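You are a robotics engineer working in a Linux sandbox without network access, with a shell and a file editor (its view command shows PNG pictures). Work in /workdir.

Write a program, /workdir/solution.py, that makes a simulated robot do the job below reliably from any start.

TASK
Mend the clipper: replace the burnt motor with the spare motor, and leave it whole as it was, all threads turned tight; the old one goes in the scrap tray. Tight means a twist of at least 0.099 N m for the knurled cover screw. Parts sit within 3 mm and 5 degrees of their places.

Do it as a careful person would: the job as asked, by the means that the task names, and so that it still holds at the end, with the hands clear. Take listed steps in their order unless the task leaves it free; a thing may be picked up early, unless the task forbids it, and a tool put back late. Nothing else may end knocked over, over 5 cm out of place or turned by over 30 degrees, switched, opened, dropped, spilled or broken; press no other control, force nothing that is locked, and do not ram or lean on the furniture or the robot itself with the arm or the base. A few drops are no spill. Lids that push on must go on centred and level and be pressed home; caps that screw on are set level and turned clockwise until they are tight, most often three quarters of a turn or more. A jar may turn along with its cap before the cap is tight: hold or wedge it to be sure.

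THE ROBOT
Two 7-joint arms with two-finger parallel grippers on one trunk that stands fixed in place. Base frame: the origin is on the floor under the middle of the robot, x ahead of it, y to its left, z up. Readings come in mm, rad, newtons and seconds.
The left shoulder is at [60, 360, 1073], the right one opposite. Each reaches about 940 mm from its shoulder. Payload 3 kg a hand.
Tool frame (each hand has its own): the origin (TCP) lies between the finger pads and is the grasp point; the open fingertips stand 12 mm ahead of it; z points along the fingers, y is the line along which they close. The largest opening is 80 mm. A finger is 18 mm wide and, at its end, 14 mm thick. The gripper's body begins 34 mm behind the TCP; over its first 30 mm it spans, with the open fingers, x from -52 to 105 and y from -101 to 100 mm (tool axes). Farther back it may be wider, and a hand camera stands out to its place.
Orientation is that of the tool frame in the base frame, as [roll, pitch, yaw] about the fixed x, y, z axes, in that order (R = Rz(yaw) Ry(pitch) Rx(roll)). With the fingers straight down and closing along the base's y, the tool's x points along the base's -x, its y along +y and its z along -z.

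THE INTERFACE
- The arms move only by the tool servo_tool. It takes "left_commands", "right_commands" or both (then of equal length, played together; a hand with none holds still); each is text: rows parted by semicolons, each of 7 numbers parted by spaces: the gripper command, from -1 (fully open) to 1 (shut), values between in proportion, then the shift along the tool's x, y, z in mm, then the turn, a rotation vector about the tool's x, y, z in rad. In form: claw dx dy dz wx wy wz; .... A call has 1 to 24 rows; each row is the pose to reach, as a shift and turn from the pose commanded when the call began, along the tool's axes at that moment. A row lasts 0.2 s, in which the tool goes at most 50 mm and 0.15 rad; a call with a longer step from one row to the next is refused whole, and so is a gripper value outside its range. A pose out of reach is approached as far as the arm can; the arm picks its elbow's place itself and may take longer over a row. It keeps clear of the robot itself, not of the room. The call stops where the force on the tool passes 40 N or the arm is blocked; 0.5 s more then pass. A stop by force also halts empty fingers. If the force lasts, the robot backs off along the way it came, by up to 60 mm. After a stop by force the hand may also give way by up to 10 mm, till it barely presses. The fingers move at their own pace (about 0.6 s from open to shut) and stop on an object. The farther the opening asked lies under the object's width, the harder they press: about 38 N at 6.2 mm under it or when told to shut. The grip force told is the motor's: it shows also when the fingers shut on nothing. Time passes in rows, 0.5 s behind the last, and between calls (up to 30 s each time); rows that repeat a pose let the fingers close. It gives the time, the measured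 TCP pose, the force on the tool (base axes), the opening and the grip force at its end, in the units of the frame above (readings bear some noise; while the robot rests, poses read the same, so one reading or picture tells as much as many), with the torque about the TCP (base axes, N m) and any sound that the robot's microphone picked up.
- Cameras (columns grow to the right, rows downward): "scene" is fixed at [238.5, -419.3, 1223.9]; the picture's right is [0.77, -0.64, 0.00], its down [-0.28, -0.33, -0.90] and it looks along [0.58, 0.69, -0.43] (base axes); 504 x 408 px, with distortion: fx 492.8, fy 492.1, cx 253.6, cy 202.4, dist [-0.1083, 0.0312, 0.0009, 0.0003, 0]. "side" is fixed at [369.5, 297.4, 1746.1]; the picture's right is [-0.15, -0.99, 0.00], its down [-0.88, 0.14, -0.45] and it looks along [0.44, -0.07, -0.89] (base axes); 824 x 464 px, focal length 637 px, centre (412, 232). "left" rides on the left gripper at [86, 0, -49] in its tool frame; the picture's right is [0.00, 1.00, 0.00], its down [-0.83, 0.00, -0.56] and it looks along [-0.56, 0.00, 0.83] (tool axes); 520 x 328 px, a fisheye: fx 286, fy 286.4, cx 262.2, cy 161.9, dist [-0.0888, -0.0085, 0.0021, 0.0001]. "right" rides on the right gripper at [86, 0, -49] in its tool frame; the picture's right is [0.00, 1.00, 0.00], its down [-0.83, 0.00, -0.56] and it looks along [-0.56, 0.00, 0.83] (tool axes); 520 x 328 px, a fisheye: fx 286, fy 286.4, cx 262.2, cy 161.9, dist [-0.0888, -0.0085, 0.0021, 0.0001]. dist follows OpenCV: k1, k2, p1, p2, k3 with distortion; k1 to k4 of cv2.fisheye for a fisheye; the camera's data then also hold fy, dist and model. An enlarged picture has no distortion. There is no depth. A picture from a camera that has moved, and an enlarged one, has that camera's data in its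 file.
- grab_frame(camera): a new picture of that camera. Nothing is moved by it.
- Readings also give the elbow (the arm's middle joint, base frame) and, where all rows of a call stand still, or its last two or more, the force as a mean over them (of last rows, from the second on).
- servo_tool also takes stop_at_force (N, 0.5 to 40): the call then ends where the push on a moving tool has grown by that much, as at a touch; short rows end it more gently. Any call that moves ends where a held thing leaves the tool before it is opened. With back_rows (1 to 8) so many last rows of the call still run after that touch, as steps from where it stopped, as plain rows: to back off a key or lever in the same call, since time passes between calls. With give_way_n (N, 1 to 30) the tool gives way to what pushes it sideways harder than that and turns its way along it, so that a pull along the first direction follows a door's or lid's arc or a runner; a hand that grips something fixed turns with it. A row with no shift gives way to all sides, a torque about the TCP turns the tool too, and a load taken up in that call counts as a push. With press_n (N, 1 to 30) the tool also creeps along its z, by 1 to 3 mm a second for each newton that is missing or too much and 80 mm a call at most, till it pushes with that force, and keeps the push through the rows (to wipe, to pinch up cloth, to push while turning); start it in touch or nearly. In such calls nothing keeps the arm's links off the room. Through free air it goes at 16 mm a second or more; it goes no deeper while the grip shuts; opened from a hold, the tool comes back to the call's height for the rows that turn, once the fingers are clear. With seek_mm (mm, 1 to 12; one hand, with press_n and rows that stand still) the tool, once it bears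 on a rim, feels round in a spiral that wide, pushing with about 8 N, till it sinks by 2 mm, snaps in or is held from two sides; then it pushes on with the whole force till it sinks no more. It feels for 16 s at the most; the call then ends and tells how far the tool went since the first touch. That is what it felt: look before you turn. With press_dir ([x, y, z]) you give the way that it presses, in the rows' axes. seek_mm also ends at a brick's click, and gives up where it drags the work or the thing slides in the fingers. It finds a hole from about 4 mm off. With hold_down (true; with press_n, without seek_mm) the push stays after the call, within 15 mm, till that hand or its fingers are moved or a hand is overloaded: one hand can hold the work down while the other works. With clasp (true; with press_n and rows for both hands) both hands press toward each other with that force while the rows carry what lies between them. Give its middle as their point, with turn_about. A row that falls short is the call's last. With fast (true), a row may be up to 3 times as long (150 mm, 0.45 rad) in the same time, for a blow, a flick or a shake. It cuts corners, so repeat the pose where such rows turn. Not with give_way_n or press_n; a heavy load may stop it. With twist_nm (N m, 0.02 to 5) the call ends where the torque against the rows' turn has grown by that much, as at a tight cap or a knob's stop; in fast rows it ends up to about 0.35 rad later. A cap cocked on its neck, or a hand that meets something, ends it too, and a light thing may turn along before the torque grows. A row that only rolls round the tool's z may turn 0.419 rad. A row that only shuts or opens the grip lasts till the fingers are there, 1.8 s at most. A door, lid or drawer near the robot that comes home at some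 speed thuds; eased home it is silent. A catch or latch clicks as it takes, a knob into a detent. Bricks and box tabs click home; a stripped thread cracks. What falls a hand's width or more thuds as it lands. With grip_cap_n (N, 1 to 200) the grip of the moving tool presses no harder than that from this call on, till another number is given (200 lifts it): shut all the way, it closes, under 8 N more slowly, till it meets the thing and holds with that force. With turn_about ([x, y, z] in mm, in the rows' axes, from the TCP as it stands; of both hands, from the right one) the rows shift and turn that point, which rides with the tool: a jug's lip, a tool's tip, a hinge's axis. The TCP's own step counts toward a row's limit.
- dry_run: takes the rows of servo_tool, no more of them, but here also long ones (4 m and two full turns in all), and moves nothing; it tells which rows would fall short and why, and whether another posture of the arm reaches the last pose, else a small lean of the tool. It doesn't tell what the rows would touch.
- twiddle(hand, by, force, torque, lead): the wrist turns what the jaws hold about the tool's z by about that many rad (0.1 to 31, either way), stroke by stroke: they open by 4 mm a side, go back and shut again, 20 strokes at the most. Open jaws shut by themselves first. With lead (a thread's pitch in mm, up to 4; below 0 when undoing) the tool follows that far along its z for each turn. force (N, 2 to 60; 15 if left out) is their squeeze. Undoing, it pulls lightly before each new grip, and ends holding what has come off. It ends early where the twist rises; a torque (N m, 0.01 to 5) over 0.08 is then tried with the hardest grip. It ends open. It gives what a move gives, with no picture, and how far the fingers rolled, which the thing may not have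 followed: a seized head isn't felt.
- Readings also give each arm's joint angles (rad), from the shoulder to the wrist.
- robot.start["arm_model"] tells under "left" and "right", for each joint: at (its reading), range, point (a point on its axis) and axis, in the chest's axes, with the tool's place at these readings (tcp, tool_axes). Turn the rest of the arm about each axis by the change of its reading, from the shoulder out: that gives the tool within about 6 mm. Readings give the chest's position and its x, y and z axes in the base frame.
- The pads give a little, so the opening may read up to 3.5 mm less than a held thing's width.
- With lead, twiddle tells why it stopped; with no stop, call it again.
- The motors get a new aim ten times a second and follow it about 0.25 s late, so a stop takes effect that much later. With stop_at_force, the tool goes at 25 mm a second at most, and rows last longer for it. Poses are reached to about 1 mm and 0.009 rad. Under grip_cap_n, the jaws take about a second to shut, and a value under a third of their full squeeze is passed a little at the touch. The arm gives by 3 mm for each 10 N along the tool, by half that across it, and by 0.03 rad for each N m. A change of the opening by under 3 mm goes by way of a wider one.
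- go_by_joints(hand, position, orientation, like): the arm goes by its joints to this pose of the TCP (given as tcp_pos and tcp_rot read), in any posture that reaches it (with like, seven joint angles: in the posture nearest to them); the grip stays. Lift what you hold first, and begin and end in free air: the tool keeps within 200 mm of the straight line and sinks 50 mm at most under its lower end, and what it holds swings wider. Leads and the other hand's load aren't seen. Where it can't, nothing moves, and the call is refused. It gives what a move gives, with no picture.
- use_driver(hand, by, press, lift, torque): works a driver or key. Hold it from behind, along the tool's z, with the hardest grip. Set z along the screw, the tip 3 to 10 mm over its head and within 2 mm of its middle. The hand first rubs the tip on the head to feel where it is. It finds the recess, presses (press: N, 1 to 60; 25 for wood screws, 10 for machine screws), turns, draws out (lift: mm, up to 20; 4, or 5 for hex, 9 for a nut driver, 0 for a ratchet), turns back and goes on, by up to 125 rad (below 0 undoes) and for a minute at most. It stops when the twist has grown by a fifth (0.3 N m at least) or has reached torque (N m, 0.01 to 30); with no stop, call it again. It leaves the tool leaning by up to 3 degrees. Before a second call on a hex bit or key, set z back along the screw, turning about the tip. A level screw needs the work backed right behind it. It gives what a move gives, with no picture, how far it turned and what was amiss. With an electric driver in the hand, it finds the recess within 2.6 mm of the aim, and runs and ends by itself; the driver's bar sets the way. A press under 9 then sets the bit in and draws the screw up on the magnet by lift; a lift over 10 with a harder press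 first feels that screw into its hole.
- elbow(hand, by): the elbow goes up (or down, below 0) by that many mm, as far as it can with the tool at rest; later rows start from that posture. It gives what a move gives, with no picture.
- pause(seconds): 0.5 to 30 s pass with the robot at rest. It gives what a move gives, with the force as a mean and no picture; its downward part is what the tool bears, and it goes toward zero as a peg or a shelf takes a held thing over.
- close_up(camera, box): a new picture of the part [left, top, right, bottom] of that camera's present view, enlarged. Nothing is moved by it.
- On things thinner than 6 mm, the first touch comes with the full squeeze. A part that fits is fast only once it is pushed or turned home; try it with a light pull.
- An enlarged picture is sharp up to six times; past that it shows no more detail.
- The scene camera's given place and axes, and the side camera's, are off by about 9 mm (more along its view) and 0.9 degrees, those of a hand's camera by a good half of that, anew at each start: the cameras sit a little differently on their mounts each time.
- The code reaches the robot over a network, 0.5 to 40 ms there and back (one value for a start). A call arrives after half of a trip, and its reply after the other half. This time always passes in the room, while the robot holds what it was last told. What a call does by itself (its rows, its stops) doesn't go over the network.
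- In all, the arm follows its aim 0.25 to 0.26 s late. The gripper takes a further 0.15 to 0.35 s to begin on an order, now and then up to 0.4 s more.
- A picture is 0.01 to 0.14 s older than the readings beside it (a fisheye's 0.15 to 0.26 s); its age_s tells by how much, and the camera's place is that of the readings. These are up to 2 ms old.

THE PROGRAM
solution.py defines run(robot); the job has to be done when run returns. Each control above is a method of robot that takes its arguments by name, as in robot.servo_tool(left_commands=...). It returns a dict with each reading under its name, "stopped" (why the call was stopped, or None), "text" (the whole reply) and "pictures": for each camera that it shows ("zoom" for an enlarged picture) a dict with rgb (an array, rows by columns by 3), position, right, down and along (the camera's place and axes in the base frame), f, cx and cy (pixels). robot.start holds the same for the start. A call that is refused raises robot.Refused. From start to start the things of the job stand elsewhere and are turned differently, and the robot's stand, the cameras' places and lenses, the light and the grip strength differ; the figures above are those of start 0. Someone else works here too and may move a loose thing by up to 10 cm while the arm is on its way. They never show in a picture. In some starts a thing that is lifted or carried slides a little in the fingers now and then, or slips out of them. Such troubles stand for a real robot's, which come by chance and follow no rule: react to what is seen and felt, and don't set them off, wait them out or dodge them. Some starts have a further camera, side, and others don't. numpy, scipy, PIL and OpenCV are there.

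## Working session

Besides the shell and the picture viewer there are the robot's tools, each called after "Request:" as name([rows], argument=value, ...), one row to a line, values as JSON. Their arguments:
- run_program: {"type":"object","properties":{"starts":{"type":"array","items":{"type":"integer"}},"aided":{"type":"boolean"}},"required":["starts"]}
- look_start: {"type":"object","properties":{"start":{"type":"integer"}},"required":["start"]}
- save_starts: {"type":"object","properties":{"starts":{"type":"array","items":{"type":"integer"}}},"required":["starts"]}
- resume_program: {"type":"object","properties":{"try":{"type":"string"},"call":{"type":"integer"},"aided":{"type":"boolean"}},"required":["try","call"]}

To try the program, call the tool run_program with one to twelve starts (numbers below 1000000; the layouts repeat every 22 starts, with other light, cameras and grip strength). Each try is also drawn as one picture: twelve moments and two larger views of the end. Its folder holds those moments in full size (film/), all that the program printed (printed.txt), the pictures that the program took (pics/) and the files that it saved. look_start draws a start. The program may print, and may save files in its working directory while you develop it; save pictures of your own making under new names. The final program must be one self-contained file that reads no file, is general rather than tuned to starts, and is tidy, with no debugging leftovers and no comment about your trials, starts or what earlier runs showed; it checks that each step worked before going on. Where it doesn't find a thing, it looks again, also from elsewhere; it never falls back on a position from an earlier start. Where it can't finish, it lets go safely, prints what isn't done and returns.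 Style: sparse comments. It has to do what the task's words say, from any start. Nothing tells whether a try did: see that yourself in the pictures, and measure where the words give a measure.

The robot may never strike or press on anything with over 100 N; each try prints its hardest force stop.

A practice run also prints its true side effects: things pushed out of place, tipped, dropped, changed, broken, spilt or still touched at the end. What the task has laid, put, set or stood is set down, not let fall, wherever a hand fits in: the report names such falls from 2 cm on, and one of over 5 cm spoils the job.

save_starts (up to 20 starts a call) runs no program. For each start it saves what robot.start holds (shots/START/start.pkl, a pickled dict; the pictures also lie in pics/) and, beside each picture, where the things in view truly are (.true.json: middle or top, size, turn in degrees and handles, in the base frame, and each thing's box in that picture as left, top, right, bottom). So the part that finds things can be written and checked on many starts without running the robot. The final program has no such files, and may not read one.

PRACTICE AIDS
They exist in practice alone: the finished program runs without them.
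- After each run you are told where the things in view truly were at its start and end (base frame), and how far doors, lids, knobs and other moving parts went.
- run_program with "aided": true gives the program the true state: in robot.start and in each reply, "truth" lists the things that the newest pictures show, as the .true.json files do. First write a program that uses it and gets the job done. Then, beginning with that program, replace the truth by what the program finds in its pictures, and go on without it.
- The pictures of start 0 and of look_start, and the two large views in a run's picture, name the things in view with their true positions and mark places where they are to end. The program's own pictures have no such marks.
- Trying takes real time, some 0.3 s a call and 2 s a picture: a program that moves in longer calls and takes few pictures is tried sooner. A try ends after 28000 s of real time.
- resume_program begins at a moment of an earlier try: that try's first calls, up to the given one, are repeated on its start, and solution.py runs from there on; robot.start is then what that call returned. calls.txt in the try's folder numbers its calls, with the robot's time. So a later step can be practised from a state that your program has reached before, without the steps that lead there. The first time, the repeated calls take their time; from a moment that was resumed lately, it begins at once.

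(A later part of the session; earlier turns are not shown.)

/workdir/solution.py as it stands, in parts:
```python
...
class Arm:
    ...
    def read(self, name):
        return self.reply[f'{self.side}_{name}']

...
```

```bash
cd /workdir && cat src/2_vis.py src/5_bench.py
```

```text
# Shapes

def turned(profile, n=24):
    """Points of a body of revolution about z; the profile lists (radius, z)."""
    a = np.arange(n) * 2 * np.pi / n
    return np.vstack([np.c_[r * np.cos(a), r * np.sin(a), np.full(n, z)] for r, z in profile])


def rounded(hx, hy, r, levels, n=6):
    """Points of a box with round upright corners; levels lists (inset, z)."""
    pts = []
    for k, (sx, sy) in enumerate(((1, 1), (-1, 1), (-1, -1), (1, -1))):
        for a in (k + np.arange(n + 1) / n) * np.pi / 2:
            pts += [(sx * (hx - r) + (r - d) * np.cos(a), sy * (hy - r) + (r - d) * np.sin(a), z) for d, z in levels]
    return np.array(pts)


class Solid:
    """A convex piece with points along its edges. With weight 0 it only hides other pieces."""

    def __init__(self, pts, colour=None, weight=1.0, step=1.5):
        hull = ConvexHull(pts)
        self.pts, self.colour = pts[hull.vertices], colour
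        self.lo, self.hi = pts.min(0), pts.max(0)
        self.inner = (self.lo + self.hi) / 2 + grid(*[(-0.25, 0, 0.25)] * 3) * (self.hi - self.lo)
        self.planes = np.unique(hull.equations.round(5), axis=0)
        rows = []
        for i, (tri, near) in enumerate(zip(hull.simplices, hull.neighbors)):
            for k, j in enumerate(near):
                n1, n2 = hull.equations[i, :3], hull.equations[j, :3]
                if i < j and n1 @ n2 < 0.99999 and weight:
                    a, b = pts[np.delete(tri, k)]
                    size = norm(b - a)
                    n = max(1, round(size / step))
                    rows += [[*(a + (b - a) * (m + 0.5) / n), *((b - a) / size), *n1, *n2, weight * size / n / step]
                             for m in range(n)]
        self.edges = np.array(rows).reshape(-1, 13)

    def hides(self, pts, eye):
        d0 = pts @ self.planes[:, :3].T + self.planes[:, 3]
        slope = self.planes[:, :3] @ eye + self.planes[:, 3] - d0
        t = -d0 / np.where(np.abs(slope) < 1e-9, 1e-9, slope)
        enter = np.where(slope < 0, t, 0).max(1)
        leave = np.where(slope > 0, t, 1).min(1)
        return (leave - np.maximum(enter, 0)) * norm(eye - pts, axis=1) > 0.4


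def unhidden(pts, eye, others):
    seen = np.ones(len(pts), bool)
    for solids, pose in others:
        back = inv(pose)
        for solid in solids:
            seen &= ~solid.hides(moved(back, pts), moved(back, eye))
    return seen


def visible_edges(solids, T, eye, others):
    """Points, tangents and weights of the outline and creases seen from eye, in the model's frame."""
    e = moved(inv(T), eye)
    out = []
    for s in solids:
        E = s.edges
        f1, f2 = (((e - E[:, :3]) * E[:, k:k + 3]).sum(1) > 0 for k in (6, 9))
        crease = f1 & f2 & ((E[:, 6:9] * E[:, 9:12]).sum(1) < 0.8)
        E = np.c_[E[:, :6], E[:, 12] * np.where(crease, 0.4, 1)][(f1 != f2) | crease]
        out.append(E[unhidden(E[:, :3], e, [([o for o in solids if o is not s], np.eye(4))])])
    E = np.vstack(out)
    E = E[unhidden(moved(T, E[:, :3]), eye, others)]
    return E[:, :3], E[:, 3:6], E[:, 6]


# Pictures

class View:
    """A picture with its camera. A camera's views share mount, which corrects its given place,
    and mat_hue, from which colours are reckoned."""

    def __init__(self, pic, mount, mat_hue=(0, 0), hidden_by=()):
        self.pic, self.mount, self.mat_hue, self.hidden_by = pic, mount, mat_hue, list(hidden_by)
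        self.rgb = np.asarray(pic['rgb'])
        self.given = frame(pic['position'], np.array([pic['right'], pic['down'], pic['along']], float).T)
        self.log = np.log(self.rgb.astype(np.float32) + 12)
        self.hue = cv2.GaussianBlur(self.log[..., ::2] - self.log[..., 1:2], (0, 0), 1)
        self.cache = {}

    @property
    def T(self):
        return self.given @ frame(self.mount[:3], rot(self.mount[3:] / 100))

    @property
    def eye(self):
        return self.T[:3, 3]

    def project(self, pts):
        return project(self.pic, self.T, pts)

    def inside(self, uv, margin=2):
        h, w = self.rgb.shape[:2]
        return ((uv > margin) & (uv < [w - 1 - margin, h - 1 - margin])).all(-1)

    def scale(self, p):
        return self.pic['f'] / norm(p - self.eye)

    def likeness(self, colour):
        if colour not in self.cache:
            off = norm(self.hue - self.mat_hue - colour[:2], axis=2) / colour[2]
            self.cache[colour] = np.exp(-0.5 * off ** 2).astype(np.float32)
        return self.cache[colour]

    def tint(self, solids, T, others=(), shifts=np.zeros((1, 3))):
        """A factor up to 1 for how well the colours agree with the model, at each shift."""
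        total, area = np.zeros(len(shifts)), 1e-9
        for solid in solids:
            pts = moved(T, solid.inner)
            pts = pts[unhidden(pts, self.eye, [*others, *self.hidden_by]) & self.inside(self.project(pts))]
            if solid.colour and len(pts):
                size = np.prod(np.sort(solid.hi - solid.lo)[1:])
                total += size * sample(self.likeness(solid.colour), self.project(pts + shifts[:, None])).mean(1)
                area += size
        return 0.35 + 0.65 * np.minimum(total / area / 0.5, 1)

    def slopes(self, blur):
        if blur not in self.cache:
            im = cv2.GaussianBlur(self.log, (0, 0), blur)
            grey = im.mean(2, keepdims=True)
            im = np.dstack([grey, 1.5 * (im[..., :1] - im[..., 2:]), 1.5 * (im[..., 1:2] - grey)])
            self.cache[blur] = [cv2.Sobel(im, cv2.CV_32F, *d, ksize=3, scale=blur * 2.5 / 8) for d in ((1, 0), (0, 1))]
        return self.cache[blur]

    def strength(self, uv, normal, blur=1.3):
        """How plainly an edge with that normal shows at each pixel, 0 to 1."""
        gx, gy = (sample(g, uv) for g in self.slopes(blur))
        nx, ny = normal[..., :1], normal[..., 1:]
        across, along = ((gx * nx + gy * ny) ** 2).sum(-1), ((gy * nx - gx * ny) ** 2).sum(-1)
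        e = np.sqrt(np.maximum(across - 2 * along, 0))
        return e / (e + 0.15)

    def contour(self, solids, T, others=()):
        P, t, w = visible_edges(solids, T, self.eye, [*others, *self.hidden_by])
        uv = self.project(moved(T, P))
        d = self.project(moved(T, P + t)) - uv
        size = norm(d, axis=1) + 1e-9
        keep = self.inside(uv, 4)
        w = w * np.minimum(size / self.scale(T[:3, 3]), 1)
        return P[keep], uv[keep], (np.c_[-d[:, 1], d[:, 0]] / size[:, None])[keep], w[keep]


def project(pic, T, pts):
    P = (np.asarray(pts, float) - T[:3, 3]) @ T[:3, :3]
    x = P[..., :2] / np.maximum(P[..., 2:], 1e-3)
    if pic.get('model') == 'fisheye':
        r = np.maximum(norm(x, axis=-1, keepdims=True), 1e-9)
        t = np.arctan(r)
        x = x * t * np.polyval([*pic['dist'][3::-1], 1], t * t) / r
    return x * [pic['f'], pic.get('fy', pic['f'])] + [pic['cx'] - 0.5, pic['cy'] - 0.5]


def sample(image, uv):
    return cv2.remap(image, np.ascontiguousarray(uv, np.float32), None, cv2.INTER_LINEAR)


def search(view, solids, poses, span, step, others=(), axes=(X, Y)):
    """Slides each pose along two axes. Returns (score, best pose) for each, the best first."""
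    r = np.arange(-span, span + step / 2, step)
    shifts, found = grid(r, r) @ np.array(axes), []
    for T in poses:
        P, _, normal, w = view.contour(solids, T, others)
        if len(P) < 8:
            continue
        k = slice(None, None, len(P) // 150 + 1)
        blur = max(1.3, round(1.2 * step * view.scale(T[:3, 3])) / 2)
        e = view.strength(view.project(moved(T, P[k]) + shifts[:, None]), normal[None, k], blur)
        score = e @ w[k] / w[k].sum() * view.tint(solids, T, others, shifts)
        found.append((score.max(), shifted(T, shifts[score.argmax()])))
    return sorted(found, key=lambda f: -f[0])


def match(view, solids, poses, span, step, others=(), axes=(X, Y, Z), keep=3, about=(0, 0, 0), prior=(4, 4, 6)):
    """The best (score, pose) of a model that may slide along two axes and turn about the third."""
    best = (0.0, poses[0])
    for _, T in search(view, solids, poses, span, step, others, axes[:2])[:keep]:
        def pose(x, T=T):
            return nudged(T, [*(x[0] * axes[0] + x[1] * axes[1]), *(x[2] * axes[2])], about)

        x, score = fit(lambda x: [(view, solids, pose(x), others)], prior, (0.7 * step, 1, 0.6, 0.35, 0.25))
        score *= view.tint(solids, pose(x), others)[0]
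        if score > best[0]:
            best = (score, pose(x))
    return best


def fit(items, prior, reach=(2.0, 1.2, 0.7, 0.4, 0.25)):
    """Pulls model edges onto picture edges. items(x) lists (view, solids, pose, others) for parameters x,
    whose spreads prior gives. Returns x and the share of the edges that the pictures bear out."""
    n = len(prior)
    x, stiff, score = np.zeros(n), 1 / np.square(np.asarray(prior, float)), 0.0
    for sigma in reach:
        found = []
        for view, solids, T, others in items(x):
            P, uv, normal, w = view.contour(solids, T, others)
            px = view.scale(T[:3, 3])
            s = np.linspace(-3, 3, 37) * max(sigma * px, 1.5)
            e = np.zeros((0, len(s)))
            if len(P):
                e = view.strength(uv[:, None] + normal[:, None] * s[:, None], normal[:, None])
            found.append((P, uv, normal / px, w, np.broadcast_to(s / px, e.shape), e))

        def offsets(x):
            return np.concatenate([((v.project(moved(T, P)) - uv) * normal).sum(1)
                                   for (v, _, T, _), (P, uv, normal, *_) in zip(items(x), found)])

        w, s, e = (np.concatenate([f[k] for f in found]) for k in (3, 4, 5))
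        if len(w) < 8:
            return x, 0.0
        J = np.array([offsets(x + d * 0.05) for d in np.eye(n)]).T / 0.05
        before, after = np.roll(e, 1, 1), np.roll(e, -1, 1)
        peak = (e >= before) & (e > after)
        peak[:, [0, -1]] = False
        between = 0.5 * (before - after) / np.minimum(before + after - 2 * e, -1e-6)
        s = s + (s[:, 1:2] - s[:, :1]) * np.clip(between, -0.5, 0.5)
        dx = np.zeros(n)
        for _ in range(6):
            like = peak * e ** 2 * np.exp(-0.5 * ((s - (J @ dx)[:, None]) / sigma) ** 2)
            total = like.sum(1) + 1e-9
            trust = w * total / (total + 0.1) / max(sigma, 0.5) ** 2
            dx = np.linalg.solve(J.T @ (J * trust[:, None]) + np.diag(stiff),
                                 J.T @ (trust * (like * s).sum(1) / total) - stiff * x)
        x = x + dx
        support = peak * np.minimum(e / 0.45, 1) * np.exp(-0.5 * ((s - (J @ dx)[:, None]) / 0.45) ** 2)
        score = float(w @ support.max(1) / w.sum())
    items(x)
    return x, score


# What is known of the bench

CELL = 2.5
XS, YS = np.arange(350, 1100, CELL), np.arange(-620, 780, CELL)
PLAN = grid(XS, YS, [0]).reshape(len(XS), len(YS), 3)


def from_above(view, image, z):
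    """An image of this view, laid onto the plan at the height z."""
    return sample(image, view.project(PLAN + Z * z))


def patches(mask, least):
    n, labels, stats, _ = cv2.connectedComponentsWithStats(mask.astype(np.uint8))
    order = np.argsort(-stats[:, cv2.CC_STAT_AREA])
    return [labels == i for i in order if i and stats[i, cv2.CC_STAT_AREA] * CELL ** 2 > least]


def cells(pts):
    i = np.round((pts[..., :2] - PLAN[0, 0, :2]) / CELL).astype(int)
    return tuple(np.moveaxis(np.clip(i, 0, np.array(PLAN.shape[:2]) - 1), -1, 0))


def learn_mat_hue(view):
    hue = view.hue[view.log.mean(2) > np.percentile(view.log, 25)]
    blueness = hue[:, 1] - hue[:, 0]
    view.mat_hue[:] = np.median(hue[blueness > np.percentile(blueness, 80)], axis=0)


def spot_clipper(view):
    """The best (score, pose) of the closed clipper among the red patches, at any likely bench height."""
    level, found = 780, [(0.0, None)]
    for patch in patches(from_above(view, view.likeness(RED), level) > 0.4, 3000)[:6]:
        pts = PLAN[patch] + Z * level
        along = np.linalg.svd(pts - pts.mean(0), full_matrices=False)[2][0]
        ray, yaw = pts.mean(0) - view.eye, np.arctan2(along[1], along[0])
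        poses = [flat(*(view.eye + ray * (z + 35 - view.eye[2]) / ray[2] - Z * 35), yaw + back + turn) @ frame(X * 15)
                 for z in range(620, 870, 15) for back in (0, np.pi) for turn in (-0.06, 0, 0.06)]
        found += search(view, [*CLOSED, JIG], poses, 12, 3)[:1]
    return max(found, key=lambda f: f[0])


def calibrate(views, T, loose):
    """Fits the camera's mount, and the closed clipper's pose if loose, to its views. Returns (score, pose)."""
    mount, marks = views[0].mount, np.array([(-29, 0, 59), (36.7, 0, 50), (15, 0, 50)])
    spread = np.array([4, 4, 4, 0.7, 0.7, 0.7] + [30 if loose else 0.1] * 4)
    sights = []
    for view in views:
        _, B = match(view, [*CLOSED, JIG], [T], 14, 1.25, keep=1)
        sights.append(view.project(moved(B, marks)))

    def pose(x):
        mount[:] = x[:6]
        return nudged(T, [*x[6:9], 0, 0, x[9]])

    def misfit(x):
        pts = moved(pose(x), marks)
        return np.concatenate([(v.project(pts) - uv).ravel() / v.scale(pts[0]) / 0.5
                               for v, uv in zip(views, sights)] + [x / spread])

    first = least_squares(misfit, np.r_[mount, np.zeros(4)], loss='soft_l1', f_scale=2).x

    def items(x):
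        B = pose(first + x)
        return [(v, CLOSED[::2], B, [(CLOSED[1:2], B)]) for v in views]

    x, score = fit(items, spread, (1, 0.6, 0.4, 0.25, 0.25))
    return score, pose(first + x)


def distance(pts, boxes):
    return np.min([np.maximum(lo - pts, pts - hi).max(-1).min(-1) for lo, hi in boxes], axis=0)


class Bench:
    def __init__(self):
        self.z, self.poses, self.card, self.mat = None, {}, [], None

    def chart(self, views):
        """Maps the free mat and the instruction card."""
        self.mat = np.zeros(PLAN.shape[:2], bool)
        for view in views:
            self.mat |= from_above(view, view.likeness(MAT), self.z) > 0.4
        self.mat = cv2.morphologyEx(self.mat.astype(np.uint8), cv2.MORPH_CLOSE, np.ones((3, 3))) > 0
        self.mat = np.any(patches(self.mat, 20000), axis=0)
        light = from_above(views[0], views[0].log.mean(2), self.z)
        pale = from_above(views[0], views[0].likeness((0.17, -0.17, 0.12)), self.z) > 0.3
        bright = pale & (light > np.median(light[self.mat]) + 0.25)
        for card in patches(cv2.morphologyEx(bright.astype(np.uint8), cv2.MORPH_OPEN, np.ones((3, 3))), 15000)[:1]:
            first = card.argmax(0)
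            on_mat = card.any(0) & self.mat[first - 6, np.arange(len(YS))]
            if on_mat.sum() < 20:
                continue
            x, y = XS[first[on_mat]], YS[on_mat]
            slope = max(np.arange(-0.4, 0.4, 0.005), key=lambda k: (abs(x - k * y - np.median(x - k * y)) < 2).sum())
            foot = flat(np.median(x - slope * y) - CELL, 0, self.z, -np.arctan(slope))
            pts = moved(inv(foot), PLAN[card])
            side = pts[pts[:, 0] < 100, 1]
            box = np.array([0, side.min() - CELL, -100]), np.array([300, side.max(), CARD_HEIGHT])
            self.card = [([box], foot @ frame(R=rot(Y * CARD_LEAN)))]

    def clearance(self, pts, skip=()):
        """How far a set of points, or each of several sets, stays from the mat and all things."""
        things = [(part.boxes, T) for part, T in self.poses.items() if part not in skip] + self.card
        return np.min([pts[..., 2].min(-1) - self.z] + [distance(moved(inv(T), pts), boxes) for boxes, T in things], axis=0)

    def room(self, skip):
        """For each cell of the plan, the distance to the nearest thing or the mat's edge."""
        free = self.mat.astype(np.uint8)
        for part, T in self.poses.items():
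            if part is not skip:
                corners = moved(T, np.vstack([grid(*zip(*box)) for box in part.boxes]))
                cv2.fillConvexPoly(free, cv2.convexHull(np.column_stack(cells(corners)[::-1]).astype(np.int32)), 0)
        return cv2.distanceTransform(free, cv2.DIST_L2, 5) * CELL

    def around(self, part):
        """The things that may hide this part."""
        p = self.poses.get(part)
        return [(other.solids[:1] if other is BODY else other.solids, T) for other, T in self.poses.items()
                if other not in (part, TRAY) and (p is None or gap(p, T)[0] < 150)]

    def floor_at(self, p):
        if TRAY in self.poses and (abs(moved(inv(self.poses[TRAY]), p)[:2]) < (50, 40)).all():
            return self.z + 4
        return self.z

    def recheck(self, view, part, span=24):
        """Looks for a part near its known pose and notes where it is."""
        T = self.poses[part]
        turns = [nudged(T, [0, 0, 0, 0, 0, a], part.middle) for a in ((0,) if part.turn == 0 or span < 8 else (-6, 0, 6))]
        score, T = match(view, part.solids, turns, span, 1 if span < 8 else 2, self.around(part), keep=2,
                         about=part.middle)
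        if score > 0.42:
            self.poses[part] = T
        return score > 0.42

    def refit_clipper(self, views):
        """Notes how the open clipper lies in its jig. The parts that sit in it go along."""
        was, others = self.poses[BODY], self.around(BODY)
        first = match(views[0], BODY.solids, [was], 6, 1, others)[1]

        def pose(x):
            return nudged(first, [*x[:3], 0, 0, x[3]])

        x, score = fit(lambda x: [(v, BODY.solids, pose(x), others) for v in views], (3, 3, 1, 3), (1.5, 1, 0.6, 0.35, 0.25))
        if score > 0.45:
            change = pose(x * (1, 1, 0, 1)) @ inv(was)
            self.poses.update({part: change @ T for part, T in self.poses.items() if part is BODY or self.fitted(part)})
        return score > 0.45

    def fitted(self, part):
        return part in SEATS and part in self.poses and gap(self.poses[part], self.poses[BODY] @ frame(SEATS[part]))[0] < 8

    def any_way(self, part, p, step):
        """The poses in which a part may lie at p."""
        floor = self.z if part is TRAY else self.floor_at(p)
        return [part.resting(rot(Z * yaw) @ R, *p[:2], floor) for i, R in enumerate(part.rests)
                for yaw in np.arange(0, max(2 * np.pi if i else part.turn, 0.1), step)]

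    def identify(self, view, part, p):
        """Looks for a part lying in any way near p and notes where it is."""
        self.poses.pop(part, None)
        score, T = match(view, part.solids, self.any_way(part, p, 10 * DEG), 18, 2, self.around(part), keep=5,
                         about=part.middle)
        if score > 0.55:
            self.poses[part] = T
        return score > 0.55

    def candidates(self, view, part):
        """Places that show this part's colour and shape, the likeliest first."""
        height = (part.hi - part.lo).min() / 2
        like = from_above(view, view.likeness(part.solids[0].colour), self.z + height)
        blur = 0.4 * np.sqrt(np.prod(part.hi[:2] - part.lo[:2])) / CELL
        (xx, xy), (_, yy) = map(np.gradient, np.gradient(cv2.GaussianBlur(like, (0, 0), blur)))
        peak = -((xx + yy) / 2 + np.hypot((xx - yy) / 2, xy)) * blur ** 2
        table = np.zeros(peak.shape, np.uint8)
        cv2.fillConvexPoly(table, cv2.convexHull(np.argwhere(self.mat)[:, ::-1].astype(np.int32)), 1)
        peak *= (peak == cv2.dilate(peak, np.ones((9, 9)))) & (cv2.dilate(table, np.ones((21, 21))) > 0)
        found = []
        for i in np.argsort(-peak, axis=None)[:20]:
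            p = PLAN.reshape(-1, 3)[i] + Z * (self.z + height)
            if peak.flat[i] > 0.01 and len(found) < 6 and self.clearance(p[None], (part, TRAY)) > 0:
                found += search(view, part.solids, self.any_way(part, p, 20 * DEG), 12, 3)[:1]
        return [moved(T, part.middle) for _, T in sorted(found, key=lambda f: -f[0])]
```

```bash
cd /workdir && cat build.sh lg && ./build.sh src/[0-9]_*.py src/x_log.py src/x_seek.py && python3 -c "import ast;ast.parse(open('solution.py').read())" && cat mock.py
```

```text
#!/bin/sh
cd /workdir; cat "$@" > solution.py; python3 -m py_compile solution.py
#!/bin/sh
# lg run start from to : compact log
sed -e 's/stopped in row [0-9]* (\(left\|right\) hand): the force on the tool changed.*asked[^|]*/touch /; s/stopped in row [0-9]* (\(left\|right\) hand): //; s/  */ /g; s/\[ /[/g; s/ \]/]/g; s/ ([0-9.]*s)//' /workdir/runs/$1_start$2/log.txt | awk -v a=${3:-0} -v b=${4:-99999} '{n=substr($1,2)+0} n>=a && n<=b' | cut -c1-${5:-190}
# kinematic stand-in: checks row limits and the flow of the job, with perfect sight
import sys, os, json, glob, pickle
os.makedirs('/tmp/mock', exist_ok=True); os.chdir('/tmp/mock')
src = ''.join(open(f).read() for f in sorted(glob.glob('/workdir/src/[0-9]_*.py')))
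exec(compile(src, 'sol', 'exec'))
def world(n):
    f = sorted(glob.glob(f'/workdir/runs/*_start{n}/bench.pkl'))
    if f: return pickle.load(open(f[-1], 'rb'))
    T = {}
    for f in glob.glob(f'/workdir/shots/{n}/pics/*.true.json'):
        for t in json.load(open(f))['things']: T[t['name']] = t
    b = flat(*T['hair clipper body']['centre'][:2], 742, -np.pi / 2)
    P = {'clipper': b, 'screw stand': b @ frame((-175, 10, 0)), 'spare motor': SPARE.resting(rot(Z * T['spare motor']['yaw'] * DEG), *T['spare motor']['centre'][:2], 742),
         'scrap tray': flat(*(T['scrap tray'].get('top') or T['scrap tray']['centre'])[:2], 742, T['scrap tray']['yaw'] * DEG)}
    mat = (abs(PLAN[..., 0] - b[0, 3] - 40) < 210) & (abs(PLAN[..., 1] - 130) < 500)
    return 742, P, [([(np.array([0, 58, -100]), np.array([300, 480, 300]))], flat(b[0, 3] + 52, b[1, 3] + 29, 742) @ frame(R=rot(Y * CARD_LEAN)))], mat
class Robot:
    class Refused(Exception): pass
    def __init__(s, n):
        s.start = pickle.load(open('/workdir/shots/0/start.pkl', 'rb')); s.r = dict(s.start); s.t = 0; s.calls = 0; s.turn = 0; s.least = {}
        s.T = {k: frame(s.start[k + '_tcp_pos'], Rotation.from_euler('xyz', s.start[k + '_tcp_rot']).as_matrix()) for k in ('left', 'right')}
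    def reply(s, stopped=None):
        s.calls += 1; r = dict(s.r, stopped=stopped)
        for k, T in s.T.items():
            r[k + '_tcp_pos'] = T[:3, 3].copy(); r[k + '_tcp_rot'] = Rotation.from_matrix(T[:3, :3]).as_euler('xyz'); r[k + '_mean force'] = [0, 0, 0]
        return r
    def pause(s, seconds): s.t += seconds; return s.reply()
    def twiddle(s, **k): return s.reply('torque')
    def servo_tool(s, left_commands=None, right_commands=None, **o):
        k = 'left' if left_commands else 'right'; rows = np.array([r.split() for r in (left_commands or right_commands).split(';')], float)
        assert len(rows) <= 24; T0 = s.T[k]; arm = getattr(s.job, k); s.t += 0.5
        for row in rows:
            T = T0 @ frame(row[1:4], rot(row[4:])); d, a = gap(s.T[k], T); w = rotvec(inv(s.T[k]) @ T); s.t += 0.2
            assert d <= 50 and (a <= 0.15 or a <= 0.419 and norm(w[:2]) < 1e-3), (d, a)
            if arm.spare_reach(T) < -1: print('   short', k, T[:3, 3].round(), round(arm.spare_reach(T)))
            f = sys._getframe(); names = []
            while f: names.append(f.f_code.co_name); f.f_code.co_name == 'put' and arm.part and setattr(s, 'goal', f.f_locals['goal'] @ arm.grasp); f = f.f_back
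            if 'put' in names and 'lower' in names and T[2, 3] < s.goal[2, 3]: s.T[k] = s.goal; return s.reply('force')
            if 'twist_nm' in o:
                s.turn += a
                if s.turn > 38: return s.reply('torque')
            s.T[k] = T; op = (1 - row[0]) * 40
            wide = next((fr for fr in [sys._getframe(i) for i in range(1, len(names))] if fr.f_code.co_name == 'take_hold'), None)
            s.r[k + '_gripper_width'] = arm.grip.width - 1 if arm.part else wide.f_locals['grip'].width - 1 if wide else max(op, 15)
        return s.reply()
for n in map(int, sys.argv[1:]):
    z, P, card, mat = world(n); robot = Robot(n); print('=== layout', n)
    P = {p: P[p.name] for p in (BODY, STAND, SPARE, TRAY)}
    Arm.photo = lambda self, p=None, half=None: 'view'
    def survey(self):
        robot.job = self; b = self.bench; b.z, b.card, b.mat = z, card, mat; b.poses = dict(P); b.poses.update({p: P[BODY] @ frame(SEATS[p]) for p in (COVER, SCREW)})
    Job.survey = survey; Bench.recheck = lambda *a, **k: True; Job.check_grasp = lambda *a, **k: None; Bench.refit_clipper = lambda *a: True
    if not hasattr(Job, 'plan0'): Job.plan0, Job.over0 = Job.plan, Job.over_screw
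    import time
    def plan(self, part, goals, arms):
        t = time.time(); r, cost = Job.plan0(self, part, goals, arms)
        if r:
            out = []
            for T in ([self.bench.poses[part] @ r[1]] if part in self.bench.poses else []) + [r[3] @ r[1]]:
                lean, yaw, _ = r[0].split(T); out.append(f'{T[:3, 3].round()} yaw {yaw / DEG:.0f} reach {r[0].spare_reach(T):.0f} hand {self.bench.clearance(moved(T, HAND_POINTS), [part]):.0f}')
            print(f'{part.name:12s} {cost:.0f} {r[0].side} z{r[1][2, 3]:.0f} lean {norm(lean) / DEG:.0f}:', ' -> '.join(out), f'{time.time() - t:.1f}s' * (time.time() - t > 1))
        else: print(part.name, 'no plan', f'{time.time() - t:.1f}s')
        return r, cost
    def over(self):
        r = Job.over0(self); print('arc', round(r[1] / DEG), round(r[2] / DEG)); return r
    Job.plan, Job.over_screw = plan, over
    run(robot); print('calls', robot.calls, 'time', round(robot.t))
```

Request:
run_program(starts=[14,2], aided=true)

```text
start 14: the program ran to its end; ended at 889 s after 537 calls; force stops 0; side effects: none; picture: runs/027_start14/film.png
truly, at the start (base frame, mm): spare motor middle [790.0, -56.0, 752.0], turned -118.0 degrees; clipper cover middle [690.0, 120.0, 778.0], turned -90.0 degrees; knurled cover screw middle [690.0, 134.0, 790.0], turned -90.0 degrees; scrap tray top [650.0, -225.0, 746.0], turned -90.0 degrees; scrap tray middle [650.0, -225.0, 753.0], turned -90.0 degrees; hair clipper body middle [690.0, 105.0, 768.0], turned -90.0 degrees; leaflet middle [811.0, 446.0, 875.0], turned -89.0 degrees; insulating tape middle [870.0, -420.0, 749.0], turned -90.0 degrees
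truly, at the end (base frame, mm): spare motor middle [689.0, 94.0, 764.0], turned -90.0 degrees; drive yoke middle [605.0, 445.0, 754.0], turned -90.0 degrees; clipper cover middle [589.0, 311.0, 757.0], turned -91.0 degrees; motor clamp middle [590.0, 175.0, 758.0], turned -91.0 degrees; knurled cover screw middle [700.0, 279.0, 758.0], turned 53.0 degrees; burnt motor middle [653.0, -227.0, 756.0], turned -74.0 degrees; scrap tray top [650.0, -225.0, 746.0], turned -90.0 degrees; scrap tray middle [650.0, -225.0, 753.0], turned -90.0 degrees; leaflet middle [811.0, 446.0, 875.0], turned -89.0 degrees
[253] screw: it does not go down into its place
[329] cover: it slid in the fingers
[462] spare motor: it slipped from the fingers
[536] Stopped: the spare motor was not found. Not done: fit the spare motor; fit the yoke; fit the clamp; fit the cover; fit the screw; tighten the screw

start 2: the program ran to its end; ended at 565 s after 294 calls; force stops 0; side effects: none; picture: runs/027_start2/film.png
truly, at the start (base frame, mm): spare motor middle [754.0, -106.0, 752.0], turned 39.0 degrees; clipper cover middle [690.0, 120.0, 778.0], turned -90.0 degrees; knurled cover screw middle [690.0, 134.0, 790.0], turned -90.0 degrees; scrap tray top [637.0, -168.0, 746.0], turned 33.0 degrees; scrap tray middle [637.0, -168.0, 753.0], turned 33.0 degrees; hair clipper body middle [690.0, 105.0, 768.0], turned -90.0 degrees; insulating tape middle [870.0, -420.0, 749.0], turned -90.0 degrees; leaflet middle [821.0, 452.0, 875.0], turned -91.0 degrees
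truly, at the end (base frame, mm): spare motor middle [754.0, -106.0, 752.0], turned 39.0 degrees; drive yoke middle [605.0, 443.0, 754.0], turned -90.0 degrees; clipper cover middle [589.0, 310.0, 757.0], turned -90.0 degrees; motor clamp middle [590.0, 175.0, 758.0], turned -91.0 degrees; knurled cover screw middle [700.0, 280.0, 758.0], turned 53.0 degrees; burnt motor middle [691.0, 96.0, 769.0], turned -68.0 degrees; scrap tray top [637.0, -168.0, 746.0], turned 33.0 degrees; leaflet middle [821.0, 452.0, 875.0], turned -91.0 degrees; scrap tray middle [637.0, -168.0, 753.0], turned 33.0 degrees
[178] cover: it slid in the fingers
[233] yoke: it slid in the fingers
[292] Stopped: the burnt motor was not found. Not done: put the burnt motor in the scrap tray; fit the spare motor; fit the yoke; fit the clamp; fit the cover; fit the screw; tighten the screw
```

```bash
cd /workdir && grep -h TEST runs/027_start14/log.txt runs/027_start2/log.txt | sed 's/  */ /g; s/stopped in row [0-9]* (left hand): //' | cut -c1-260
```

```text
[ 128 240] TEST screw (1.5, 0) give d [ 0.84 0.57 -0.39] turn [ 0.17 -0.01 0.21] F [0.5, 0.9, 0.9] 2.7s the force on the tool changed by as much as was asked; the commanded pose now lies on the row's line, as far along as the tool got
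[ 134 246] TEST screw (0, -2.5) give d [ 1.07 -2.49 9.61] turn [ 0.17 -0.02 -0.3 ] F [-0.1, -0.3, 0.5] 1.4s the force on the tool changed by as much as was asked; the commanded pose now lies on the row's line, as far along as the tool got
[ 141 255] TEST screw (-1.5, 0) touch [0.5, -1.56, 0.47] d [-1.27 -0.01 7.41] turn [-0.08 -0.22 0.21] F [0.9, -1.3, 0.0] 2.6s 
[ 142 262] TEST screw (-1.5, 0) seek d [-0.07 1.43 -0.39] turn [-0.15 0.42 -0.02] F [-2.2, 0.4, 1.7] 9.7s it sank and bears again, or is held from two sides; the commanded pose is now the measured one
[ 148 269] TEST screw (0, 3) touch [-0.64, 0.0, 0.2] d [0.41 2.86 8.71] turn [ 0.11 -0.01 -0.02] F [0.6, 0.3, -0.1] 2.2s 
[ 149 272] TEST screw (0, 3) seek d [-0.02 1.21 -0.39] turn [-0.03 -0.29 -0.02] F [-0.1, -0.7, -0.1] 5.1s it sank and bears again, or is held from two sides; the commanded pose is now the measured one
[ 264 379] TEST screw (1.5, 0) give d [ 0.67 0.72 -0.19] turn [ 0.1 -0.12 -0.02] F [0.1, -0.4, 0.4] 2.5s the force on the tool changed by as much as was asked; the commanded pose now lies on the row's line, as far along as the tool got
[ 275 389] TEST screw (0, -2.5) give d [ 0.58 -2.77 9.61] turn [-0.01 -0.11 0.1 ] F [1.0, -0.2, 0.5] 1.0s the force on the tool changed by as much as was asked; the commanded pose now lies on the row's line, as far along as the tool got
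[ 282 397] TEST screw (-1.5, 0) touch [0.75, -1.32, 0.35] d [-1.15 0.06 7.71] turn [-0.01 -0.11 0.1 ] F [0.5, -1.9, 0.6] 2.5s 
[ 283 400] TEST screw (-1.5, 0) seek d [-0.2 0.95 -0.29] turn [-0.01 -0.11 0.1 ] F [-1.1, -0.1, 1.2] 5.5s it sank and bears again, or is held from two sides; the commanded pose is now the measured one
[ 289 407] TEST screw (0, 3) touch [-0.51, -0.13, 0.31] d [-0.34 3.16 8.31] turn [-0.01 -0.11 -0.02] F [-0.5, -0.2, 0.0] 2.2s 
[ 290 410] TEST screw (0, 3) seek d [-0.14 1.55 -0.39] turn [-0.03 -0.4 0.1 ] F [-0.6, 0.0, 1.3] 5.0s it sank and bears again, or is held from two sides; the commanded pose is now the measured one
[ 476 710] TEST spare motor (1.5, 0) give d [2.09 0.6 4.57] turn [-0.23 -0.08 -0.05] F [0.4, -0.6, 0.5] 2.0s the force on the tool changed by as much as was asked; the commanded pose now lies on the row's line, as far along as the tool got
[ 482 719] TEST spare motor (0, -2.5) give d [ 0.27 -2.72 -0.6 ] turn [ 0.17 -0.19 -0.08] F [-0.1, -0.8, 0.1] 2.8s the force on the tool changed by as much as was asked; the commanded pose now lies on the row's line, as far along as the tool got
[ 494 732] TEST spare motor (-1.5, 0) touch [-1.78, -1.23, 9.17] d [-0.73 0.08 8.2 ] turn [-0.11 -0.48 -0.02] F [-1.2, -0.5, 9.6] 2.8s 
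[ 495 748] TEST spare motor (-1.5, 0) seek d [ 3.44 -10.93 6.2 ] turn [ 0.06 -0.48 -0.7 ] F [1.2, 0.2, 4.6] 19.1s 
[ 114 219] TEST screw (1.5, 0) give d [ 0.85 -0.15 -0.18] turn [ 0.08 0.11 -0.02] F [-0.2, 1.0, 0.6] 2.5s the force on the tool changed by as much as was asked; the commanded pose now lies on the row's line, as far along as the tool got
[ 125 231] TEST screw (0, -2.5) give d [ 0.39 -0.75 -0.18] turn [ 0.05 -0.06 -0.08] F [0.3, 0.6, 0.9] 2.7s the force on the tool changed by as much as was asked; the commanded pose now lies on the row's line, as far along as the tool got
[ 136 242] TEST screw (-1.5, 0) touch [1.26, -2.83, 0.05] d [-0.31 -0.26 5.92] turn [ 0.07 0.05 -0.19] F [0.8, -3.4, 0.2] 2.5s 
[ 137 260] TEST screw (-1.5, 0) seek d [-0.2 -0.6 -0.18] turn [ 0.66 0.17 -0.36] F [1.5, 1.0, 5.3] 20.6s 
[ 144 268] TEST screw (0, 3) touch [0.12, -0.18, 0.31] d [-0.01 2.87 9.72] turn [-0.31 -0.26 0.03] F [0.2, -0.2, -0.2] 2.1s 
[ 145 272] TEST screw (0, 3) seek d [-0.19 0.23 -0.18] turn [-0.05 0.06 0.09] F [0.2, 0.3, 0.6] 6.2s it sank and bears again, or is held from two sides; the commanded pose is now the measured one
```

```bash
cd /workdir && ./lg 027 2 225 300 200
```

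```text
[226 378] holds w 25.6 grip 41.9 at [690.5 71.8 775.7]
[229 382] load -0.10
[230 383] put yoke mat tcp [605. 444.75 763.7]
[233 388] see check_grasp yoke 0.83 at [604.94 445.64 780.72] yaw -90.1 tilt 0.4 d [0. 0.82 6.89] true [605.0, 445.0, 781.0] -90.0 tilt 1 pic 233
[233 388] PRINT yoke: it slid in the fingers
[233 388] plan yoke 11: left grasp [0.32 0.01 24.78] lean 1 yaw -90 goal [605. 445. 741.98] -90 spare 240 hand 31
[233 388] put yoke mat tcp [605.01 444.68 766.77]
[236 392] see check_grasp yoke 0.95 at [605.34 445.2 784.16] yaw -90.1 tilt 0.5 d [0. 1.58 9.99] true [605.0, 444.0, 784.0] -90.0 tilt 1 pic 236
[238 397] ! left [605.4 444.2 766.7] w 24.9 touch 
[242 401] see recheck yoke 0.91 at [604.86 443.37 753.98] yaw -90.1 tilt 0.0 d [-0.14 -1.63 0.] true [605.0, 443.0, 754.0] -90.0 tilt 0 pic 242
[242 401] plan burnt motor 4: left grasp [0. 0. 22.] lean 0 yaw -87 goal [636.18 -158.9 745.98] -87 spare 20 hand 38
[242 401] pick left burnt motor
[245 406] see recheck burnt motor 0.82 at [690.55 95.39 763.98] yaw -90.4 tilt 0.0 d [1.13 -0.51 0.] true [691.0, 95.0, 764.0] -91.0 tilt 0 pic 245
[249 411] holds w 25.2 grip 42.3 at [690.4 104.2 776.4]
[252 415] load 0.46
[253 416] put burnt motor tray tcp [636.2 -159.1 768.4]
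[254 418] ! left [671.3 10.6 829.3] w 0.1 the held thing left the tool; the commanded pose is now the measured one 
[255 420] hunt burnt motor
[259 433] ? left hand out of reach, approached as far as the arm can: row 10 (row 10: the arm would meet the other arm; short by 8.0 mm and 0.0 rad)
[261 434] see identify burnt motor 0.44 at [496.38 -275.61 751.98] yaw -89.8 tilt 0.0 d [-11.12 15.39 0.] true [691.0, 96.0, 769.0] -68.0 tilt 42 pic 261
[264 446] see identify burnt motor 0.43 at [493.72 271.9 751.98] yaw -89.9 tilt 0.0 d [0.22 -17.1 0.] true [691.0, 96.0, 769.0] -68.0 tilt 42 pic 264
[273 478] see identify burnt motor 0.14 at [728.45 290.62 755.48] yaw -14.5 tilt 90.0 d [5.95 -11.38 3.5] true [691.0, 96.0, 769.0] -68.0 tilt 42 pic 273
[279 501] see identify burnt motor 0.26 at [595.66 -348.91 755.48] yaw 0.0 tilt 90.0 d [21.66 -2.91 3.5] true [691.0, 96.0, 769.0] -68.0 tilt 42 pic 279
[283 517] see identify burnt motor 0.26 at [625.87 692.69 755.48] yaw 0.1 tilt 90.0 d [10.87 -5.31 3.5] true [691.0, 96.0, 769.0] -68.0 tilt 42 pic 283
[289 541] see identify burnt motor 0.20 at [949.08 -50.17 751.98] yaw -89.8 tilt 0.0 d [-22.92 -14.17 0.] true [691.0, 96.0, 769.0] -68.0 tilt 42 pic 289
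[292 553] see identify burnt motor 0.22 at [734.2 -350.69 751.98] yaw -0.1 tilt 0.0 d [7.7 2.31 0.] true [691.0, 96.0, 769.0] -68.0 tilt 42 pic 292
[292 553] PRINT Stopped: the burnt motor was not found. Not done: put the burnt motor in the scrap tray; fit the spare motor; fit the yoke; fit the clamp; fit the cover; fit the screw; tighten the scr
[294 565] end
```

```bash
cd /workdir && ./lg 027 2 140 225 200; echo; sed -n '245,256p' runs/027_start2/calls.txt | cut -c1-420
```

```text
[140 263] see check_grasp screw 0.88 at [698.91 279.41 771.57] yaw -75.7 tilt 1.9 d [-1.57 0.16 9.78] true [699.0, 280.0, 772.0] 52.0 tilt 1 pic 140
[140 263] true [690.0, 105.0, 768.0] -90.0 tilt 0
[143 267] ! left [702.7 280.8 782.3] w 14.6 touch 
[144 268] TEST screw (0, 3) touch [0.12, -0.18, 0.31] d [-0.01 2.87 9.72] turn [-0.31 -0.26 0.03] F [0.2, -0.2, -0.2] 2.1s 
[145 272] ! left [700.1 280.3 772.3] w 14.6 it sank and bears again, or is held from two sides; the commanded pose is now th 
[145 272] TEST screw (0, 3) seek d [-0.19 0.23 -0.18] turn [-0.05 0.06 0.09] F [0.2, 0.3, 0.6] 6.2s it sank and bears again, or is held from two sides; the commanded pose is now the measured one
[145 272] ['the left tool went since the first touch: [-3.6, -0.7, -9.9]', 'it sank and bears again, or is held from two sides; the commanded pose is now the measured one']
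[148 275] see check_grasp screw 0.87 at [700.72 280.24 774.39] yaw -75.2 tilt 1.8 d [-1.61 0.15 9.8] true [701.0, 280.0, 775.0] 53.0 tilt 1 pic 148
[148 275] true [690.0, 105.0, 768.0] -90.0 tilt 0
[155 281] ! left [700.2 280.4 778.8] w 14.6 touch 
[157 282] see check_grasp screw 0.88 at [700.39 280.28 764.99] yaw -75.2 tilt 2.3 d [-1.53 0.14 9.79] true [701.0, 280.0, 765.0] 53.0 tilt 1 pic 157
[160 287] ! left [700.1 279.3 773.1] w 14.6 touch 
[164 291] see recheck screw 0.94 at [699.82 279.76 758.68] yaw -76.4 tilt 0.0 d [-0.01 -0.28 0.] true [700.0, 280.0, 758.0] 53.0 tilt 0 pic 164
[164 291] plan cover 3: left grasp [0. 0. 17.] lean 0 yaw -90 goal [590. 310. 741.98] -90 spare 257 hand 24
[164 291] pick left cover
[167 296] see recheck cover 0.49 at [689.33 120.53 777.61] yaw -89.7 tilt 0.0 d [-0.71 0.63 0.] true [690.0, 120.0, 778.0] -90.0 tilt 0 pic 167
[171 302] holds w 44.8 grip 41.3 at [689.2 120.2 780.3]
[174 306] load 0.44
[175 307] put cover mat tcp [590. 309.67 759.3]
[178 311] see check_grasp cover 0.61 at [590.61 308.93 784.47] yaw -90.1 tilt 1.2 d [-0. -0.77 9.63] true [591.0, 308.0, 785.0] -91.0 tilt 0 pic 178
[178 311] PRINT cover: it slid in the fingers
[178 311] plan cover 2: left grasp [0.4 0. 17.85] lean 1 yaw -90 goal [590. 310. 741.98] -90 spare 257 hand 25
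[178 311] put cover mat tcp [590. 309.6 759.84]
[181 315] see check_grasp cover 0.66 at [590.28 310.22 785.71] yaw -89.6 tilt 0.4 d [0.01 -0.62 9.49] true [591.0, 309.0, 787.0] -90.0 tilt 1 pic 181
[183 320] ! left [590.2 310. 760.] w 44.8 touch 
[187 324] see recheck cover 0.78 at [589.34 310.06 756.61] yaw -90.0 tilt 0.0 d [-0.66 0.06 0.] true [589.0, 310.0, 757.0] -90.0 tilt 0 pic 187
[193 334] see refit_clipper clipper 0.70 at [690.26 119.54 768.17] yaw -89.9 tilt 0.0 d [0.21 0.24 -0.] true [690.0, 105.0, 768.0] -90.0 tilt 0 pic 190
[193 334] refit True [689.42 104.9 741.98] -90.0 true [690.0, 105.0, 768.0] -90.0 tilt 0 [190, 193]
[193 334] plan clamp 11: left grasp [0. 0. 24.5] lean 0 yaw -90 goal [590. 175. 741.98] -90 spare 230 hand 15
[193 334] pick left clamp
[196 338] see recheck clamp 0.86 at [689.42 105.36 769.83] yaw -89.8 tilt 0.0 d [-0. 0.46 0.] true [690.0, 105.0, 770.0] -90.0 tilt 0 pic 196
[199 343] holds w 34.2 grip 42.0 at [689.9 105.4 777.6]
[201 345] ! left [690. 105.5 777.5] w 34.2 | heard pop 
[208 354] load 0.30
[209 355] put clamp mat tcp [590. 175.04 765.6]
[212 358] see check_grasp clamp 0.72 at [589.39 175.22 786.96] yaw -90.5 tilt 1.3 d [0. 0.43 9.37] true [590.0, 174.0, 787.0] -91.0 tilt 1 pic 212
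[214 364] ! left [589.9 175.9 765.6] w 34.2 touch 
[218 367] see recheck clamp 0.91 at [589.91 175.88 757.83] yaw -90.8 tilt 0.0 d [-0.09 0.88 0.] true [590.0, 175.0, 758.0] -91.0 tilt 0 pic 218
[218 367] plan yoke 11: left grasp [0. 0. 22.5] lean 0 yaw -90 goal [605. 445. 741.98] -90 spare 239 hand 29
[218 367] pick left yoke
[221 372] see recheck yoke 0.90 at [690.24 72.05 765.98] yaw -90.3 tilt 0.0 d [0.83 0.14 0.] true [690.0, 71.0, 766.0] -90.0 tilt 0 pic 221

245 405.6 s close_up
246 406.9 s servo_tool
247 407.6 s servo_tool
248 409.6 s servo_tool
249 410.9 s servo_tool
250 412.4 s servo_tool
251 413.4 s servo_tool
252 414.9 s pause
253 416.0 s servo_tool
254 418.0 s servo_tool
255 419.5 s servo_tool
256 423.3 s servo_tool
```

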